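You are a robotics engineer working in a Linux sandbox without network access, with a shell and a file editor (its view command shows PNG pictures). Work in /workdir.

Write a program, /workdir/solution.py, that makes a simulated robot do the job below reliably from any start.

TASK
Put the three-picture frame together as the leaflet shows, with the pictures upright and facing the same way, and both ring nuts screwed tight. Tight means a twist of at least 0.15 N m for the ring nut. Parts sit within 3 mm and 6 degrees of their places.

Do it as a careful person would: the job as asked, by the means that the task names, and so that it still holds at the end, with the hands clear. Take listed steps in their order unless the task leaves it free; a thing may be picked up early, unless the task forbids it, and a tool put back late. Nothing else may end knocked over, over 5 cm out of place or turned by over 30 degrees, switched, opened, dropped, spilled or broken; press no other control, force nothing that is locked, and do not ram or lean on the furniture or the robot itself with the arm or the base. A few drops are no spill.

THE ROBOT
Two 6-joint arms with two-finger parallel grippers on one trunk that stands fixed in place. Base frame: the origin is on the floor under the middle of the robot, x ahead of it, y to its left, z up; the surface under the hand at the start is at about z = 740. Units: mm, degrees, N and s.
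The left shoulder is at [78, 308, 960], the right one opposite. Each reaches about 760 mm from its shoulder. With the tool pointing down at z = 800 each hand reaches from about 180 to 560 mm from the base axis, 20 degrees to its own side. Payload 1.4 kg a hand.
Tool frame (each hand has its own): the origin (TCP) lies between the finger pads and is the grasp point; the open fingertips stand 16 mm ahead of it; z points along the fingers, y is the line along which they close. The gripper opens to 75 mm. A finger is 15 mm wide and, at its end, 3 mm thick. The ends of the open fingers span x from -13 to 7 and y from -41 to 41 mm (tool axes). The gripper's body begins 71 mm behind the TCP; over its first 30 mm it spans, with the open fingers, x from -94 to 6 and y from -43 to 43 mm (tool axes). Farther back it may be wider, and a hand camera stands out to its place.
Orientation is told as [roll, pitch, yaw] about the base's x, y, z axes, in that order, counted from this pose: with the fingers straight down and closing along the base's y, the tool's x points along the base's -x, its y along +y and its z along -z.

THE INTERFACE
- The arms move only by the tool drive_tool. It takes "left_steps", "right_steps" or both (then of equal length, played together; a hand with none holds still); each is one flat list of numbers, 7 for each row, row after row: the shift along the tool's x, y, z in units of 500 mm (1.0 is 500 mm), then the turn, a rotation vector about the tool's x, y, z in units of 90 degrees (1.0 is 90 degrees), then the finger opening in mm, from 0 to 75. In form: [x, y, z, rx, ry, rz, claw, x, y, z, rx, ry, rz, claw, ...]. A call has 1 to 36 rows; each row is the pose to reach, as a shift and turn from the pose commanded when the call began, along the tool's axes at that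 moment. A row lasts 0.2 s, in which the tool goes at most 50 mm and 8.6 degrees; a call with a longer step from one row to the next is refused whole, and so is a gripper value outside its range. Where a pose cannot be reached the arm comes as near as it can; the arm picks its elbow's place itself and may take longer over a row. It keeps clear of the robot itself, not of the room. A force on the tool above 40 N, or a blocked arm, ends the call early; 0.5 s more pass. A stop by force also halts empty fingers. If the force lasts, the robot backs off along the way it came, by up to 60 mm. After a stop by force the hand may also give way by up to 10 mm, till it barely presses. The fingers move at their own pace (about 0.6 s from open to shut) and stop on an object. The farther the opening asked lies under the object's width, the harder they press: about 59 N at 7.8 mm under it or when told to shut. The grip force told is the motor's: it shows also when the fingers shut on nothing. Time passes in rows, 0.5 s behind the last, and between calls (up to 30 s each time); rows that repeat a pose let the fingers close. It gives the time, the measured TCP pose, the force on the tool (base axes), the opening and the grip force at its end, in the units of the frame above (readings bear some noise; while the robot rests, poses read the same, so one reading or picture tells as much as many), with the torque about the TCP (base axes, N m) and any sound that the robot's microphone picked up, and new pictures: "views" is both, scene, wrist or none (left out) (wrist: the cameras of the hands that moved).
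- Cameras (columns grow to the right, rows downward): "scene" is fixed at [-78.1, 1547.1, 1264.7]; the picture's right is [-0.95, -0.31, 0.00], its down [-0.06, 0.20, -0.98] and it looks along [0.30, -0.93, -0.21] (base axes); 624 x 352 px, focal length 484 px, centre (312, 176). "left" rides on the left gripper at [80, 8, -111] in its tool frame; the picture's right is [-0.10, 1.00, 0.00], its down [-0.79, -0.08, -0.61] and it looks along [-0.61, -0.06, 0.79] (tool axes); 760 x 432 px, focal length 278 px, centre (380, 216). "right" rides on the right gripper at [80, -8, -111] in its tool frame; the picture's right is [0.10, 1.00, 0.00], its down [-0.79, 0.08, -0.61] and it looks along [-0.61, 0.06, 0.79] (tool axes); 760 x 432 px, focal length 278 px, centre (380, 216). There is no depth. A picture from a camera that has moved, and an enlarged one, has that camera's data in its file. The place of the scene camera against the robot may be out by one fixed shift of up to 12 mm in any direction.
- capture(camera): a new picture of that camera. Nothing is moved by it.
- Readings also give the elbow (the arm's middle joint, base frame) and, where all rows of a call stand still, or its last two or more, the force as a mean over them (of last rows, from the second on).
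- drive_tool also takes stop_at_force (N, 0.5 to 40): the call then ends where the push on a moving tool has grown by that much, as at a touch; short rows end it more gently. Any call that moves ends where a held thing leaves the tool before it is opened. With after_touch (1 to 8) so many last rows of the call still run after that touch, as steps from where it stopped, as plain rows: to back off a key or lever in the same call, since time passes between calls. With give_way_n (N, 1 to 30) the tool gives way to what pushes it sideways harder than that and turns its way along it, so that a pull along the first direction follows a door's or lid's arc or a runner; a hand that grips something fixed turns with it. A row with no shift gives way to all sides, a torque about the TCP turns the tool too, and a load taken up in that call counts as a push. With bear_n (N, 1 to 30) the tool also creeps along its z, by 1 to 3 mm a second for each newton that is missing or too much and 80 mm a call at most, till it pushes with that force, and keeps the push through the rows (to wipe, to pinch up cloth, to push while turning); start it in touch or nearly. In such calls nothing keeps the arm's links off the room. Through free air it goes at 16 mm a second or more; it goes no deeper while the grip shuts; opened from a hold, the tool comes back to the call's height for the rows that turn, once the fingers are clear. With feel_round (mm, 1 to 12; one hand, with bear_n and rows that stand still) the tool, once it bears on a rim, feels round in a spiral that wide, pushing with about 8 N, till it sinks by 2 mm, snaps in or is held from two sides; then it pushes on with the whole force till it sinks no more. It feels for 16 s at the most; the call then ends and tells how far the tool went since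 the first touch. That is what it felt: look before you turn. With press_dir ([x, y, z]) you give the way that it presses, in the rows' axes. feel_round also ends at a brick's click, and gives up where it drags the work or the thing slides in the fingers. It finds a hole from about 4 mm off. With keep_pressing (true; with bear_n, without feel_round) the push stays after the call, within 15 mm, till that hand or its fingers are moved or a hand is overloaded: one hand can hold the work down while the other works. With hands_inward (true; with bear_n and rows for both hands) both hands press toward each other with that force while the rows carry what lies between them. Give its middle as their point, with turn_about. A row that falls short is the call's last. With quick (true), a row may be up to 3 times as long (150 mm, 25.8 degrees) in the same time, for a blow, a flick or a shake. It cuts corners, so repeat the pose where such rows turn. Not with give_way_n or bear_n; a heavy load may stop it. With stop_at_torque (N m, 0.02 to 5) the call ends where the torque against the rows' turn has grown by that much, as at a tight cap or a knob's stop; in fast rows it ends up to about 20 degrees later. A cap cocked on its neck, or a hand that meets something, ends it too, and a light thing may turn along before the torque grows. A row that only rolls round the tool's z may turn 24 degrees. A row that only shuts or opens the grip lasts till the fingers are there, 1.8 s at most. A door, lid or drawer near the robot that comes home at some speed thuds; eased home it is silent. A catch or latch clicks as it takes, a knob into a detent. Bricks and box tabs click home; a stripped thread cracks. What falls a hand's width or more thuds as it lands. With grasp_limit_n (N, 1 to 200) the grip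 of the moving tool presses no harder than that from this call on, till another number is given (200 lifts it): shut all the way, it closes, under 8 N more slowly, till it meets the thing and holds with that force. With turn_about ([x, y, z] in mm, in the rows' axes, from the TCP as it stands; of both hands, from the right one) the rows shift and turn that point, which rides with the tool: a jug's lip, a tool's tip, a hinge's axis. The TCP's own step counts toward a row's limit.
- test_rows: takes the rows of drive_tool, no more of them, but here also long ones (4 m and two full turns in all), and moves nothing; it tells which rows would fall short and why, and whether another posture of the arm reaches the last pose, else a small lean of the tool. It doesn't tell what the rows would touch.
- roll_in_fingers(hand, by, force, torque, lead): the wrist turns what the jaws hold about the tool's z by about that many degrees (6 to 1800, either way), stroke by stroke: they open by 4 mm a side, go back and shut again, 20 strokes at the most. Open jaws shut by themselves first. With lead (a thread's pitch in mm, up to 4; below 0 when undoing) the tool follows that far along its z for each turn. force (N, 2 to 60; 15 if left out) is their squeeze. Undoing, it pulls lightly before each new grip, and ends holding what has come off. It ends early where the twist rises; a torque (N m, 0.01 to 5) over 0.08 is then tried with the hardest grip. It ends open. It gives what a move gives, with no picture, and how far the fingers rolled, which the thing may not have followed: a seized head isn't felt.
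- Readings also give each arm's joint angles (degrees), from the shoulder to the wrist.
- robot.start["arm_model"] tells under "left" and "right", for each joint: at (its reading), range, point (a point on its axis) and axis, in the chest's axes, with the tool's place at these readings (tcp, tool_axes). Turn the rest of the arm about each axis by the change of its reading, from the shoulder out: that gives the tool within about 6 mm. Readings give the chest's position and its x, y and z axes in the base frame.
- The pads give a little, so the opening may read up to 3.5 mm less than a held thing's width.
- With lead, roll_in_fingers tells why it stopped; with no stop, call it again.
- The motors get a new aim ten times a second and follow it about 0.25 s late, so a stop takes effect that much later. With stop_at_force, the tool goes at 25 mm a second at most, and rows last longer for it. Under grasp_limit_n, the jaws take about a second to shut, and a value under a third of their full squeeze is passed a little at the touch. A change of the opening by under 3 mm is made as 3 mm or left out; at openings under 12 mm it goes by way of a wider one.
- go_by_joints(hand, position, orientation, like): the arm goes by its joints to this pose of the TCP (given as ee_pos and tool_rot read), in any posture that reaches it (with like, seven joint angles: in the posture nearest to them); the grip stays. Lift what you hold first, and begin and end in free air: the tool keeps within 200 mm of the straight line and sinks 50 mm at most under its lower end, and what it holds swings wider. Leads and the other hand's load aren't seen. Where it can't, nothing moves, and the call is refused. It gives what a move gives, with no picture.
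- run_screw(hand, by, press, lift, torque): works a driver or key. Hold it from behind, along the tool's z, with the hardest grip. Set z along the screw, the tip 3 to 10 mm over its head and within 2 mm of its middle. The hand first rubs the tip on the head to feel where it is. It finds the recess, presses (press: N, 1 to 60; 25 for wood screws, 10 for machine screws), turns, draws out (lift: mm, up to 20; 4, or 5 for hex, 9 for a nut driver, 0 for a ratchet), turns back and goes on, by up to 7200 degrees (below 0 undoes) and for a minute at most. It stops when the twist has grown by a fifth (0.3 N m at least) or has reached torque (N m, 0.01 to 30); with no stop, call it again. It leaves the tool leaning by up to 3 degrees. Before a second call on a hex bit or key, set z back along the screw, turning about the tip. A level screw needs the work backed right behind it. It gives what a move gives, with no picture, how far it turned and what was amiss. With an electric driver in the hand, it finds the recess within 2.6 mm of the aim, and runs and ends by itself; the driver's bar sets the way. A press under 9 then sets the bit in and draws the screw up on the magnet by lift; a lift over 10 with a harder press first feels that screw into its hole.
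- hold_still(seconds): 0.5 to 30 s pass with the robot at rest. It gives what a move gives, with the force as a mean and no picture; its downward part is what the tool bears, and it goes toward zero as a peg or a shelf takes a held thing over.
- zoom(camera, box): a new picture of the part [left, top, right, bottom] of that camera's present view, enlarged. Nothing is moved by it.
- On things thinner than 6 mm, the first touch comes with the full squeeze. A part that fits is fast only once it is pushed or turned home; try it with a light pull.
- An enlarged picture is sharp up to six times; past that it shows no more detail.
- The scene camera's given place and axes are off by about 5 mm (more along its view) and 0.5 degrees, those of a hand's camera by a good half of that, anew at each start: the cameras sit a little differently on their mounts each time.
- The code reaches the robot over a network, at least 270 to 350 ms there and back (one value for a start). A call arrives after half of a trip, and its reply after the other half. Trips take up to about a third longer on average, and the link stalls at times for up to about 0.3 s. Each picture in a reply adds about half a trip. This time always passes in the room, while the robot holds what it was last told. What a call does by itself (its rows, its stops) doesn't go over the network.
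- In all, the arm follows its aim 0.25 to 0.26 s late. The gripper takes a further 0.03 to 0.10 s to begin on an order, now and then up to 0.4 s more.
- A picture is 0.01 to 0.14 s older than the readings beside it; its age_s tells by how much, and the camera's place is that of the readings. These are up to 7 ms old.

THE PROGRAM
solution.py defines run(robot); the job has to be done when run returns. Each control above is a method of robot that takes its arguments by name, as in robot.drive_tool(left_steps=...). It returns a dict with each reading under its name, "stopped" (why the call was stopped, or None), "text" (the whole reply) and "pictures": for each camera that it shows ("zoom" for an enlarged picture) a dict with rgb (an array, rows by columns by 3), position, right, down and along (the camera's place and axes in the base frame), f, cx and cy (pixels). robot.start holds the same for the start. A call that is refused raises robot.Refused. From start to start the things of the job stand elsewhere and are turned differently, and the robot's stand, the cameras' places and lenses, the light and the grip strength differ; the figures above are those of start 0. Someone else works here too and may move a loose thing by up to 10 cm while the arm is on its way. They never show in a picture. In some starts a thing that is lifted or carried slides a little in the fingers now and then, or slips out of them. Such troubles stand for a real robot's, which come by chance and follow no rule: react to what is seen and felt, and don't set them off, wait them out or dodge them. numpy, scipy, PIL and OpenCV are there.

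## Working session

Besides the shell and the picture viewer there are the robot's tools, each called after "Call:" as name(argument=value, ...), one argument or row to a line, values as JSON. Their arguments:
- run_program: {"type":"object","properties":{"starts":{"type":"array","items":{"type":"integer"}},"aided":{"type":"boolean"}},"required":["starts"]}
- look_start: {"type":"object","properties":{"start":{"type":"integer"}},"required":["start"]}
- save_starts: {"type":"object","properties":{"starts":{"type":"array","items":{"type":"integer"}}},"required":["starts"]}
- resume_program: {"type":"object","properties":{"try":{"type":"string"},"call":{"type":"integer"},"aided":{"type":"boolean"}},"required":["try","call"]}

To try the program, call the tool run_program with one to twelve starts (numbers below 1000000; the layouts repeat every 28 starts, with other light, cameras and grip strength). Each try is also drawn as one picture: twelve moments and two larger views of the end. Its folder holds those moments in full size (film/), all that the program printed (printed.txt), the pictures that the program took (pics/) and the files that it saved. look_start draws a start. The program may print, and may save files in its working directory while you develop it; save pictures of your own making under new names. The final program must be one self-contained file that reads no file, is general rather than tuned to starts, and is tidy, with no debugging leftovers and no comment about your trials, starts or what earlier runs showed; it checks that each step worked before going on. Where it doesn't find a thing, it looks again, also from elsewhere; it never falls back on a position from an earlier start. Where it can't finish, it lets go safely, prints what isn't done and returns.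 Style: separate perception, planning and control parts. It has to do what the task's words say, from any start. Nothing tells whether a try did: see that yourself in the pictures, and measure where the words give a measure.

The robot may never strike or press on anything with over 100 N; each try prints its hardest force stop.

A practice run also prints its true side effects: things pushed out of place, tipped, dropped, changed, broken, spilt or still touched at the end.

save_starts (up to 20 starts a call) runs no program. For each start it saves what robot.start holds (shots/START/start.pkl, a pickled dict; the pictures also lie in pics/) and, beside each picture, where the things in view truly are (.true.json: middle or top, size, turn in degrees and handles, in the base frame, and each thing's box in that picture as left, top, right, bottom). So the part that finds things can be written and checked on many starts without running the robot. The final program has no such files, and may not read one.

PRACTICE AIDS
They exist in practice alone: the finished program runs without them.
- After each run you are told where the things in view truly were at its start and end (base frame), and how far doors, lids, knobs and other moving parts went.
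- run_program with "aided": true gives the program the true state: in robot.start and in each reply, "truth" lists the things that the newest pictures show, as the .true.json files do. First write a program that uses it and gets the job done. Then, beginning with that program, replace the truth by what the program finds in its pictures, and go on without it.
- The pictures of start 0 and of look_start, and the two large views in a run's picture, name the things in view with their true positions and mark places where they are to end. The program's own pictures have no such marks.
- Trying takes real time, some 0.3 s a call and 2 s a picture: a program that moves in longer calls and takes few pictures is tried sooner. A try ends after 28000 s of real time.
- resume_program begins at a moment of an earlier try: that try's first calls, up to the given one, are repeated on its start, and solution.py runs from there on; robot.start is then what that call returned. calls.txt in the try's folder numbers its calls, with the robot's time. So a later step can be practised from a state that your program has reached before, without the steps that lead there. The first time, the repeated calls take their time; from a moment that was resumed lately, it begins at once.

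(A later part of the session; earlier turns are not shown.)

Call:
run_program(
  starts=[156,157,158,159,169,171,174,175,177,180],
  aided=true,
)

```text
start 156: the program ran to its end; ended at 1415 s after 719 calls; force stops 0; side effects: none; picture: runs/055_start156/film.png
truly, at the start (base frame, mm): grooved post middle [343.0, 262.0, 788.0], turned -99.0 degrees; grooved post middle [330.0, 173.0, 788.0], turned -99.0 degrees; grooved post middle [412.0, 252.0, 788.0], turned -99.0 degrees; grooved post middle [399.0, 163.0, 788.0], turned -99.0 degrees; small flower picture middle [445.0, -507.0, 780.0], turned -85.0 degrees; small elephant picture middle [346.0, -516.0, 780.0], turned -85.0 degrees; small fish picture middle [545.0, -498.0, 780.0], turned -85.0 degrees; head rail middle [437.0, -410.0, 753.0], turned 5.0 degrees; ring nut middle [636.0, 195.0, 746.0], turned 2.0 degrees; ring nut middle [519.0, 127.0, 751.0], turned -53.0 degrees; foot rail middle [465.0, -130.0, 815.0], turned -90.0 degrees; frame holder middle [465.0, -130.0, 753.0], turned -90.0 degrees; small picture tray middle [442.0, -471.0, 749.0], turned -85.0 degrees; frame post tray middle [434.0, 198.0, 748.0], turned -99.0 degrees
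truly, at the end (base frame, mm): grooved post middle [465.0, -9.0, 810.0], turned -90.0 degrees; grooved post middle [465.0, -171.0, 810.0], turned -90.0 degrees; grooved post middle [465.0, -90.0, 810.0], turned -91.0 degrees; grooved post middle [464.0, -252.0, 810.0], turned -90.0 degrees; small flower picture middle [465.0, -50.0, 812.0], turned -90.0 degrees; small elephant picture middle [465.0, -130.0, 812.0], turned -90.0 degrees; small fish picture middle [464.0, -211.0, 812.0], turned -90.0 degrees; head rail middle [465.0, -131.0, 856.0], turned 90.0 degrees; ring nut middle [619.0, 102.0, 746.0], turned 11.0 degrees; small picture tray middle [442.0, -471.0, 749.0], turned -85.0 degrees; frame post tray middle [434.0, 198.0, 748.0], turned -99.0 degrees; foot rail middle [465.0, -130.0, 815.0], turned -90.0 degrees; frame holder middle [465.0, -130.0, 753.0], turned -90.0 degrees
Trouble: the right arm was stopped: stopped in row 3 (right hand): the held thing left the tool; the commanded pose is now the measured one.
Trouble: the left arm has no clear way.
Trouble: the left arm has no clear way.
Trouble: the left arm has no clear way.
Trouble: the left arm has no clear way.
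Trouble: the left arm has no clear way.
Trouble: the left arm has no clear way.
Trouble: the left arm has no clear way.
Trouble: the left arm has no clear way.
Trouble: the left arm has no clear way.
Not done: putting on the left ring nut; tightening the left ring nut; tightening the right ring nut.

start 157: the program ran to its end; ended at 1726 s after 875 calls; force stops 0; side effects: none; picture: runs/055_start157/film.png
truly, at the start (base frame, mm): grooved post middle [382.0, 387.0, 788.0], turned -88.0 degrees; grooved post middle [385.0, 297.0, 788.0], turned -88.0 degrees; grooved post middle [452.0, 389.0, 788.0], turned -88.0 degrees; grooved post middle [455.0, 299.0, 788.0], turned -88.0 degrees; small flower picture middle [453.0, -395.0, 780.0], turned -87.0 degrees; small elephant picture middle [353.0, -400.0, 780.0], turned -87.0 degrees; small fish picture middle [553.0, -390.0, 780.0], turned -87.0 degrees; head rail middle [448.0, -297.0, 753.0], turned 3.0 degrees; ring nut middle [586.0, 319.0, 751.0], turned -14.0 degrees; ring nut middle [572.0, 265.0, 751.0], turned 77.0 degrees; small picture tray middle [451.0, -359.0, 749.0], turned -87.0 degrees; frame post tray middle [484.0, 340.0, 748.0], turned -88.0 degrees
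truly, at the end (base frame, mm): grooved post middle [466.0, 92.0, 810.0], turned 90.0 degrees; grooved post middle [465.0, 11.0, 810.0], turned -90.0 degrees; grooved post middle [465.0, -70.0, 810.0], turned -90.0 degrees; grooved post middle [465.0, -151.0, 810.0], turned 90.0 degrees; small flower picture middle [466.0, 51.0, 812.0], turned -91.0 degrees; small elephant picture middle [465.0, -29.0, 812.0], turned -90.0 degrees; small fish picture middle [465.0, -110.0, 812.0], turned -90.0 degrees; head rail middle [465.0, -29.0, 856.0], turned 90.0 degrees; ring nut middle [466.0, 111.0, 882.0], turned -59.0 degrees; ring nut middle [465.0, -171.0, 882.0], turned -35.0 degrees; small picture tray middle [451.0, -359.0, 749.0], turned -87.0 degrees; frame post tray middle [484.0, 340.0, 748.0], turned -88.0 degrees
The frame is put together.

start 158: the program ran to its end; ended at 1686 s after 855 calls; force stops 0; side effects: none; picture: runs/055_start158/film.png
truly, at the start (base frame, mm): grooved post middle [329.0, 282.0, 788.0], turned -94.0 degrees; grooved post middle [323.0, 193.0, 788.0], turned -94.0 degrees; grooved post middle [399.0, 277.0, 788.0], turned -94.0 degrees; grooved post middle [393.0, 188.0, 788.0], turned -94.0 degrees; small flower picture middle [442.0, -442.0, 780.0], turned -87.0 degrees; small elephant picture middle [342.0, -447.0, 780.0], turned -87.0 degrees; small fish picture middle [542.0, -437.0, 780.0], turned -87.0 degrees; head rail middle [437.0, -344.0, 753.0], turned 3.0 degrees; ring nut middle [531.0, 191.0, 751.0], turned -121.0 degrees; ring nut middle [560.0, 275.0, 751.0], turned 39.0 degrees; frame post tray middle [426.0, 225.0, 748.0], turned -94.0 degrees; foot rail middle [465.0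, -80.0, 815.0], turned -90.0 degrees; frame holder middle [465.0, -80.0, 753.0], turned -90.0 degrees; small picture tray middle [440.0, -406.0, 749.0], turned -87.0 degrees
truly, at the end (base frame, mm): grooved post middle [465.0, 41.0, 810.0], turned -89.0 degrees; grooved post middle [465.0, -121.0, 810.0], turned 90.0 degrees; grooved post middle [465.0, -40.0, 810.0], turned -91.0 degrees; grooved post middle [465.0, -202.0, 810.0], turned 90.0 degrees; small flower picture middle [466.0, 1.0, 812.0], turned -90.0 degrees; small elephant picture middle [465.0, -80.0, 812.0], turned -90.0 degrees; small fish picture middle [464.0, -162.0, 812.0], turned -90.0 degrees; head rail middle [465.0, -80.0, 856.0], turned 90.0 degrees; ring nut middle [465.0, -221.0, 882.0], turned -71.0 degrees; ring nut middle [466.0, 61.0, 882.0], turned 36.0 degrees; small picture tray middle [440.0, -406.0, 749.0], turned -87.0 degrees; frame post tray middle [426.0, 225.0, 748.0], turned -94.0 degrees
The frame is put together.

start 159: the program ran to its end; ended at 1648 s after 872 calls; force stops 0; side effects: none; picture: runs/055_start159/film.png
truly, at the start (base frame, mm): grooved post middle [299.0, 474.0, 788.0], turned -98.0 degrees; grooved post middle [286.0, 385.0, 788.0], turned -98.0 degrees; grooved post middle [368.0, 464.0, 788.0], turned -98.0 degrees; grooved post middle [356.0, 375.0, 788.0], turned -98.0 degrees; small flower picture middle [397.0, -298.0, 780.0], turned -94.0 degrees; small elephant picture middle [298.0, -292.0, 780.0], turned -94.0 degrees; small fish picture middle [497.0, -305.0, 780.0], turned -94.0 degrees; head rail middle [404.0, -201.0, 753.0], turned -4.0 degrees; ring nut middle [509.0, 369.0, 751.0],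 turned 108.0 degrees; ring nut middle [473.0, 418.0, 751.0], turned 118.0 degrees; foot rail middle [415.0, 70.0, 815.0], turned -90.0 degrees; frame holder middle [415.0, 70.0, 753.0], turned -90.0 degrees; frame post tray middle [391.0, 411.0, 748.0], turned -98.0 degrees; small picture tray middle [400.0, -263.0, 749.0], turned -94.0 degrees
truly, at the end (base frame, mm): grooved post middle [415.0, 111.0, 810.0], turned -90.0 degrees; grooved post middle [415.0, 192.0, 810.0], turned 90.0 degrees; grooved post middle [415.0, -51.0, 810.0], turned -91.0 degrees; grooved post middle [415.0, 30.0, 810.0], turned -91.0 degrees; small flower picture middle [415.0, 151.0, 812.0], turned -90.0 degrees; small elephant picture middle [415.0, 70.0, 812.0], turned -90.0 degrees; small fish picture middle [415.0, -10.0, 812.0], turned -90.0 degrees; head rail middle [415.0, 70.0, 856.0], turned 90.0 degrees; ring nut middle [415.0, 212.0, 882.0], turned 48.0 degrees; ring nut middle [415.0, -70.0, 882.0], turned 50.0 degrees; frame post tray middle [391.0, 410.0, 748.0], turned -98.0 degrees; small picture tray middle [400.0, -263.0, 749.0], turned -94.0 degrees; foot rail middle [415.0, 71.0, 815.0], turned -90.0 degrees
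The frame is put together.

start 169: the program ran to its end; ended at 1762 s after 889 calls; force stops 0; side effects: none; picture: runs/055_start169/film.png
truly, at the start (base frame, mm): grooved post middle [360.0, 314.0, 788.0], turned -94.0 degrees; grooved post middle [355.0, 224.0, 788.0], turned -94.0 degrees; grooved post middle [430.0, 310.0, 788.0], turned -94.0 degrees; grooved post middle [424.0, 220.0, 788.0], turned -94.0 degrees; small flower picture middle [445.0, -454.0, 780.0], turned -85.0 degrees; small elephant picture middle [346.0, -462.0, 780.0], turned -85.0 degrees; small fish picture middle [545.0, -445.0, 780.0], turned -85.0 degrees; head rail middle [437.0, -356.0, 753.0], turned 5.0 degrees; ring nut middle [551.0, 104.0, 746.0], turned 113.0 degrees; ring nut middle [606.0, 214.0, 753.0], turned 155.0 degrees; foot rail middle [465.0, -80.0, 815.0], turned -90.0 degrees; frame holder middle [465.0, -80.0, 753.0], turned -90.0 degrees; small picture tray middle [442.0, -418.0, 749.0], turned -85.0 degrees; frame post tray middle [457.0, 258.0, 748.0], turned -94.0 degrees
truly, at the end (base frame, mm): grooved post middle [465.0, 42.0, 810.0], turned -90.0 degrees; grooved post middle [465.0, -120.0, 810.0], turned 90.0 degrees; grooved post middle [465.0, -39.0, 810.0], turned -90.0 degrees; grooved post middle [465.0, -201.0, 810.0], turned 90.0 degrees; small flower picture middle [465.0, 1.0, 812.0], turned -90.0 degrees; small elephant picture middle [465.0, -80.0, 812.0], turned -90.0 degrees; small fish picture middle [465.0, -161.0, 812.0], turned -90.0 degrees; head rail middle [465.0, -79.0, 856.0], turned 90.0 degrees; ring nut middle [464.0, -221.0, 882.0], turned -30.0 degrees; ring nut middle [466.0, 61.0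, 882.0], turned -144.0 degrees; small picture tray middle [442.0, -418.0, 749.0], turned -85.0 degrees; frame post tray middle [457.0, 258.0, 748.0], turned -94.0 degrees
The frame is put together.

start 171: the program ran to its end; ended at 1697 s after 856 calls; force stops 0; side effects: none; picture: runs/055_start171/film.png
truly, at the start (base frame, mm): grooved post middle [286.0, 301.0, 788.0], turned -75.0 degrees; grooved post middle [310.0, 214.0, 788.0], turned -75.0 degrees; grooved post middle [354.0, 319.0, 788.0], turned -75.0 degrees; grooved post middle [377.0, 232.0, 788.0], turned -75.0 degrees; small flower picture middle [378.0, -449.0, 780.0], turned -92.0 degrees; small elephant picture middle [278.0, -445.0, 780.0], turned -92.0 degrees; small fish picture middle [478.0, -452.0, 780.0], turned -92.0 degrees; head rail middle [381.0, -351.0, 753.0], turned -2.0 degrees; ring nut middle [554.0, 254.0, 754.0], turned 110.0 degrees; ring nut middle [528.0, 298.0, 751.0], turned -66.0 degrees; foot rail middle [415.0, -80.0, 815.0], turned -90.0 degrees; frame post tray middle [396.0, 278.0, 748.0], turned -75.0 degrees; frame holder middle [415.0, -80.0, 753.0], turned -90.0 degrees; small picture tray middle [379.0, -413.0, 749.0], turned -92.0 degrees
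truly, at the end (base frame, mm): grooved post middle [415.0, 42.0, 810.0], turned -89.0 degrees; grooved post middle [415.0, -120.0, 810.0], turned 90.0 degrees; grooved post middle [415.0, -39.0, 810.0], turned -90.0 degrees; grooved post middle [415.0, -201.0, 810.0], turned 90.0 degrees; small flower picture middle [416.0, 1.0, 812.0], turned -90.0 degrees; small elephant picture middle [415.0, -80.0, 812.0], turned -90.0 degrees; small fish picture middle [415.0, -161.0, 812.0], turned -90.0 degrees; head rail middle [415.0, -80.0, 856.0], turned 90.0 degrees; ring nut middle [414.0, -221.0, 882.0], turned -34.0 degrees; ring nut middle [416.0, 61.0, 882.0], turned 33.0 degrees; small picture tray middle [379.0, -413.0, 749.0], turned -92.0 degrees; frame post tray middle [396.0, 278.0, 748.0], turned -75.0 degrees; foot rail middle [415.0, -80.0, 815.0], turned -90.0 degrees
The frame is put together.

start 174: the program ran to its end; ended at 1749 s after 890 calls; force stops 0; side effects: none; picture: runs/055_start174/film.png
truly, at the start (base frame, mm): grooved post middle [370.0, 390.0, 788.0], turned -90.0 degrees; grooved post middle [370.0, 300.0, 788.0], turned -90.0 degrees; grooved post middle [440.0, 390.0, 788.0], turned -90.0 degrees; grooved post middle [440.0, 300.0, 788.0], turned -90.0 degrees; small flower picture middle [526.0, -349.0, 780.0], turned -90.0 degrees; small elephant picture middle [426.0, -349.0, 780.0], turned -90.0 degrees; small fish picture middle [626.0, -349.0, 780.0], turned -90.0 degrees; head rail middle [526.0, -251.0, 753.0], turned 0.0 degrees; ring nut middle [561.0, 299.0, 751.0], turned 177.0 degrees; ring nut middle [592.0, 347.0, 751.0], turned 8.0 degrees; frame post tray middle [470.0, 340.0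, 748.0], turned -90.0 degrees; foot rail middle [515.0, 20.0, 815.0], turned -90.0 degrees; frame holder middle [515.0, 20.0, 753.0], turned -90.0 degrees; small picture tray middle [526.0, -313.0, 749.0], turned -90.0 degrees
truly, at the end (base frame, mm): grooved post middle [515.0, 60.0, 810.0], turned -90.0 degrees; grooved post middle [515.0, 141.0, 810.0], turned -90.0 degrees; grooved post middle [515.0, -21.0, 810.0], turned -90.0 degrees; grooved post middle [515.0, -102.0, 810.0], turned 90.0 degrees; small flower picture middle [516.0, 101.0, 812.0], turned -90.0 degrees; small elephant picture middle [516.0, 20.0, 812.0], turned -90.0 degrees; small fish picture middle [515.0, -61.0, 812.0], turned -90.0 degrees; head rail middle [515.0, 19.0, 856.0], turned 90.0 degrees; ring nut middle [515.0, -121.0, 882.0], turned 100.0 degrees; ring nut middle [516.0, 161.0, 882.0], turned -38.0 degrees; frame post tray middle [470.0, 340.0, 748.0], turned -90.0 degrees; small picture tray middle [526.0, -313.0, 749.0], turned -90.0 degrees
The frame is put together.

start 175: the program ran to its end; ended at 1834 s after 956 calls; force stops 0; side effects: none; picture: runs/055_start175/film.png
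truly, at the start (base frame, mm): grooved post middle [400.0, 240.0, 788.0], turned -90.0 degrees; grooved post middle [400.0, 150.0, 788.0], turned -90.0 degrees; grooved post middle [470.0, 240.0, 788.0], turned -90.0 degrees; grooved post middle [470.0, 150.0, 788.0], turned -90.0 degrees; small flower picture middle [512.0, -500.0, 780.0], turned -90.0 degrees; small elephant picture middle [412.0, -500.0, 780.0], turned -90.0 degrees; small fish picture middle [612.0, -499.0, 780.0], turned -90.0 degrees; head rail middle [511.0, -402.0, 753.0], turned 0.0 degrees; ring nut middle [570.0, 240.0, 763.0], turned -90.0 degrees; foot rail middle [515.0, -130.0, 815.0], turned -90.0 degrees; frame holder middle [515.0, -130.0, 753.0], turned -90.0 degrees; small picture tray middle [512.0, -464.0, 749.0], turned -90.0 degrees; frame post tray middle [500.0, 190.0, 748.0], turned -90.0 degrees
truly, at the end (base frame, mm): grooved post middle [515.0, -9.0, 810.0], turned -90.0 degrees; grooved post middle [515.0, -170.0, 810.0], turned -90.0 degrees; grooved post middle [516.0, -89.0, 810.0], turned -90.0 degrees; grooved post middle [515.0, -251.0, 810.0], turned -90.0 degrees; small flower picture middle [516.0, -49.0, 812.0], turned -90.0 degrees; small elephant picture middle [515.0, -130.0, 812.0], turned -90.0 degrees; small fish picture middle [515.0, -211.0, 812.0], turned -90.0 degrees; head rail middle [515.0, -130.0, 856.0], turned 90.0 degrees; ring nut middle [515.0, -271.0, 882.0], turned 90.0 degrees; ring nut middle [516.0, 11.0, 882.0], turned 8.0 degrees; small picture tray middle [512.0, -464.0, 749.0], turned -90.0 degrees; frame post tray middle [500.0, 190.0, 748.0], turned -90.0 degrees
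The frame is put together.

start 177: the program ran to its end; ended at 1591 s after 809 calls; force stops 0; side effects: none; picture: runs/055_start177/film.png
truly, at the start (base frame, mm): grooved post middle [322.0, 388.0, 788.0], turned -93.0 degrees; grooved post middle [317.0, 298.0, 788.0], turned -93.0 degrees; grooved post middle [392.0, 384.0, 788.0], turned -93.0 degrees; grooved post middle [387.0, 294.0, 788.0], turned -93.0 degrees; small flower picture middle [387.0, -388.0, 780.0], turned -86.0 degrees; small elephant picture middle [288.0, -396.0, 780.0], turned -86.0 degrees; small fish picture middle [487.0, -380.0, 780.0], turned -86.0 degrees; head rail middle [380.0, -290.0, 753.0], turned 4.0 degrees; ring nut middle [551.0, 328.0, 751.0], turned 168.0 degrees; ring nut middle [576.0, 135.0, 746.0], turned 167.0 degrees; small picture tray middle [385.0, -352.0, 749.0], turned -86.0 degrees; frame post tray middle [419.0, 332.0, 748.0], turned -93.0 degrees
truly, at the end (base frame, mm): grooved post middle [414.0, -151.0, 810.0], turned 90.0 degrees; grooved post middle [415.0, 92.0, 810.0], turned 89.0 degrees; grooved post middle [415.0, -70.0, 810.0], turned 90.0 degrees; grooved post middle [415.0, 11.0, 810.0], turned -90.0 degrees; small flower picture middle [415.0, 51.0, 812.0], turned -90.0 degrees; small elephant picture middle [415.0, -30.0, 812.0], turned -90.0 degrees; small fish picture middle [415.0, -111.0, 812.0], turned -90.0 degrees; head rail middle [415.0, -29.0, 856.0], turned 90.0 degrees; ring nut middle [415.0, -171.0, 882.0], turned 67.0 degrees; ring nut middle [416.0, 111.0, 882.0], turned -52.0 degrees; small picture tray middle [385.0, -352.0, 749.0], turned -86.0 degrees; frame post tray middle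 [419.0, 332.0, 748.0], turned -93.0 degrees
The frame is put together.

start 180: the program ran to its end; ended at 1836 s after 940 calls; force stops 0; side effects: none; picture: runs/055_start180/film.png
truly, at the start (base frame, mm): grooved post middle [392.0, 292.0, 788.0], turned -93.0 degrees; grooved post middle [388.0, 202.0, 788.0], turned -93.0 degrees; grooved post middle [462.0, 288.0, 788.0], turned -93.0 degrees; grooved post middle [458.0, 198.0, 788.0], turned -93.0 degrees; small flower picture middle [493.0, -476.0, 780.0], turned -90.0 degrees; small elephant picture middle [393.0, -477.0, 780.0], turned -90.0 degrees; small fish picture middle [593.0, -476.0, 780.0], turned -90.0 degrees; head rail middle [493.0, -378.0, 753.0], turned 0.0 degrees; ring nut middle [622.0, 203.0, 751.0], turned 82.0 degrees; ring nut middle [637.0, 62.0, 746.0], turned 117.0 degrees; foot rail middle [515.0, -130.0, 815.0], turned -90.0 degrees; frame holder middle [515.0, -130.0, 753.0], turned -90.0 degrees; small picture tray middle [493.0, -440.0, 749.0], turned -90.0 degrees; frame post tray middle [489.0, 237.0, 748.0], turned -93.0 degrees
truly, at the end (base frame, mm): grooved post middle [515.0, -8.0, 810.0], turned -90.0 degrees; grooved post middle [515.0, -170.0, 810.0], turned -90.0 degrees; grooved post middle [515.0, -89.0, 810.0], turned -90.0 degrees; grooved post middle [515.0, -251.0, 810.0], turned -90.0 degrees; small flower picture middle [515.0, -49.0, 812.0], turned -90.0 degrees; small elephant picture middle [515.0, -130.0, 812.0], turned -90.0 degrees; small fish picture middle [515.0, -210.0, 812.0], turned -90.0 degrees; head rail middle [515.0, -130.0, 856.0], turned 90.0 degrees; ring nut middle [514.0, -271.0, 882.0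], turned 27.0 degrees; ring nut middle [516.0, 11.0, 882.0], turned -175.0 degrees; small picture tray middle [493.0, -440.0, 749.0], turned -90.0 degrees; frame post tray middle [489.0, 237.0, 748.0], turned -93.0 degrees
Trouble: the left arm cannot reach.
Trouble: the left arm cannot reach.
The frame is put together.
```

```bash
cd /workdir && ls runs | tail -15 && W=200 ./nt 055_start156 | tail -70
```

```text
054_start148
054_start150
054_start151
054_start153
054_start154
055_start156
055_start157
055_start158
055_start159
055_start169
055_start171
055_start174
055_start175
055_start177
055_start180
    twist -80.00 0.07 15.60
  nut z 89.32 slip -1 1 ([465.0, -271.0, 885.0], -44.0, 0) ([465.0, -131.0, 856.0], 90.0, 0)
    twist -80.00 0.07 15.20
  nut z 88.94 slip -1 1 ([465.0, -271.0, 884.0], 135.0, 0) ([465.0, -131.0, 856.0], 90.0, 0)
    twist -80.00 0.06 15.20
  nut z 88.53 slip -1 1 ([465.0, -271.0, 884.0], -46.0, 0) ([465.0, -131.0, 856.0], 90.0, 0)
    twist -80.00 0.10 15.20
  nut z 88.17 slip -2 1 ([465.0, -271.0, 884.0], 132.0, 0) ([465.0, -131.0, 856.0], 90.0, 0)
    twist -80.00 0.04 15.20
  nut z 87.75 slip -2 1 ([465.0, -271.0, 883.0], -50.0, 0) ([465.0, -131.0, 856.0], 90.0, 0)
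    twist 35.00 0.11 15.20
  nut z 87.63 slip -1 1 ([465.0, -271.0, 883.0], -116.0, 0) ([465.0, -131.0, 856.0], 90.0, 0)
DONE c574 t1146 running down the right ring nut
D v571 l ring nut score 0.84  sup [0.86 0.86 0.86] 51 at 637,196 tilt 0 dz -5 true 1
move ring nut 1.48 left lean 140 17.88 [357.47 -205.95 751.20] False
  near [-2.24 0.83 0.05 -0.03 -0.13 -0.19]
take ring nut left miss [0.61 -0.10 -0.04 -0.03 -0.14 -0.08] width 14.40
put down 5 [0.03 -1.57 -1.74]
move ring nut 0.29 right lean 73 24.00 [465.59 3.63 867.91] True
  near [-0.92 0.80 0.59 -0.08 0.09 -0.16]
take ring nut right miss [-0.85 -0.32 0.01 0.20 -0.29 -0.04] width 22.20
  view [0.97 0.24 -0.04] [58.13 -260.72 -109.92] q [49.60 18.07 125.09 -33.88 125.47 17.82]
STOP 608 stopped in row 3 (right hand): the held thing left the tool; the commanded pose is now the measured one
KEY 608 heard thud
TROUBLE c609 the right arm was stopped: stopped in row 3 (right hand): the held thing left the tool; the commanded pose is now the measured one
SETTLED ring nut 0.00 [0.00 0.00 0.00 0.00 0.00 0.00] ([619.0, 102.0, 746.0], 11.0, 102)
SETTLED ring nut 0.00 [0.00 0.00 0.00 0.00 0.00 0.00] ([619.0, 102.0, 746.0], 11.0, 102)
SETTLED ring nut 0.00 [0.00 0.00 0.00 0.00 0.00 0.00] ([619.0, 102.0, 746.0], 11.0, 102)
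ROUTE short 57.84
TROUBLE c622 the left arm has no clear way
SETTLED ring nut 0.00 [0.00 0.00 0.00 0.00 0.00 0.00] ([619.0, 102.0, 746.0], 11.0, 102)
SETTLED ring nut 0.00 [0.00 0.00 0.00 0.00 0.00 0.00] ([619.0, 102.0, 746.0], 11.0, 102)
SETTLED ring nut 0.00 [0.00 0.00 0.00 0.00 0.00 0.00] ([619.0, 102.0, 746.0], 11.0, 102)
ROUTE short 56.58
TROUBLE c634 the left arm has no clear way
SETTLED ring nut 0.00 [0.00 0.00 0.00 0.00 0.00 0.00] ([619.0, 102.0, 746.0], 11.0, 102)
SETTLED ring nut 0.00 [0.00 0.00 0.00 0.00 0.00 0.00] ([619.0, 102.0, 746.0], 11.0, 102)
SETTLED ring nut 0.00 [0.00 0.00 0.00 0.00 0.00 0.00] ([619.0, 102.0, 746.0], 11.0, 102)
ROUTE short 56.58
TROUBLE c646 the left arm has no clear way
SETTLED ring nut 0.00 [0.00 0.00 0.00 0.00 0.00 0.00] ([619.0, 102.0, 746.0], 11.0, 102)
SETTLED ring nut 0.00 [0.00 0.00 0.00 0.00 0.00 0.00] ([619.0, 102.0, 746.0], 11.0, 102)
SETTLED ring nut 0.00 [0.00 0.00 0.00 0.00 0.00 0.00] ([619.0, 102.0, 746.0], 11.0, 102)
ROUTE short 56.40
TROUBLE c658 the left arm has no clear way
SETTLED ring nut 0.00 [0.00 0.00 0.00 0.00 0.00 0.00] ([619.0, 102.0, 746.0], 11.0, 102)
SETTLED ring nut 0.00 [0.00 0.00 0.00 0.00 0.00 0.00] ([619.0, 102.0, 746.0], 11.0, 102)
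SETTLED ring nut 0.00 [0.00 0.00 0.00 0.00 0.00 0.00] ([619.0, 102.0, 746.0], 11.0, 102)
ROUTE short 58.19
TROUBLE c670 the left arm has no clear way
SETTLED ring nut 0.00 [0.00 0.00 0.00 0.00 0.00 0.00] ([619.0, 102.0, 746.0], 11.0, 102)
SETTLED ring nut 0.00 [0.00 0.00 0.00 0.00 0.00 0.00] ([619.0, 102.0, 746.0], 11.0, 102)
SETTLED ring nut 0.00 [0.00 0.00 0.00 0.00 0.00 0.00] ([619.0, 102.0, 746.0], 11.0, 102)
ROUTE short 57.00
TROUBLE c682 the left arm has no clear way
SETTLED ring nut 0.00 [0.00 0.00 0.00 0.00 0.00 0.00] ([619.0, 102.0, 746.0], 11.0, 102)
SETTLED ring nut 0.00 [0.00 0.00 0.00 0.00 0.00 0.00] ([619.0, 102.0, 746.0], 11.0, 102)
SETTLED ring nut 0.00 [0.00 0.00 0.00 0.00 0.00 0.00] ([619.0, 102.0, 746.0], 11.0, 102)
ROUTE short 56.73
TROUBLE c694 the left arm has no clear way
SETTLED ring nut 0.00 [0.00 0.00 0.00 0.00 0.00 0.00] ([619.0, 102.0, 746.0], 11.0, 102)
SETTLED ring nut 0.00 [0.00 0.00 0.00 0.00 0.00 0.00] ([619.0, 102.0, 746.0], 11.0, 102)
SETTLED ring nut 0.00 [0.00 0.00 0.00 0.00 0.00 0.00] ([619.0, 102.0, 746.0], 11.0, 102)
ROUTE short 58.09
TROUBLE c706 the left arm has no clear way
SETTLED ring nut 0.00 [0.00 0.00 0.00 0.00 0.00 0.00] ([619.0, 102.0, 746.0], 11.0, 102)
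SETTLED ring nut 0.00 [0.00 0.00 0.00 0.00 0.00 0.00] ([619.0, 102.0, 746.0], 11.0, 102)
SETTLED ring nut 0.00 [0.00 0.00 0.00 0.00 0.00 0.00] ([619.0, 102.0, 746.0], 11.0, 102)
ROUTE short 57.79
TROUBLE c718 the left arm has no clear way
```

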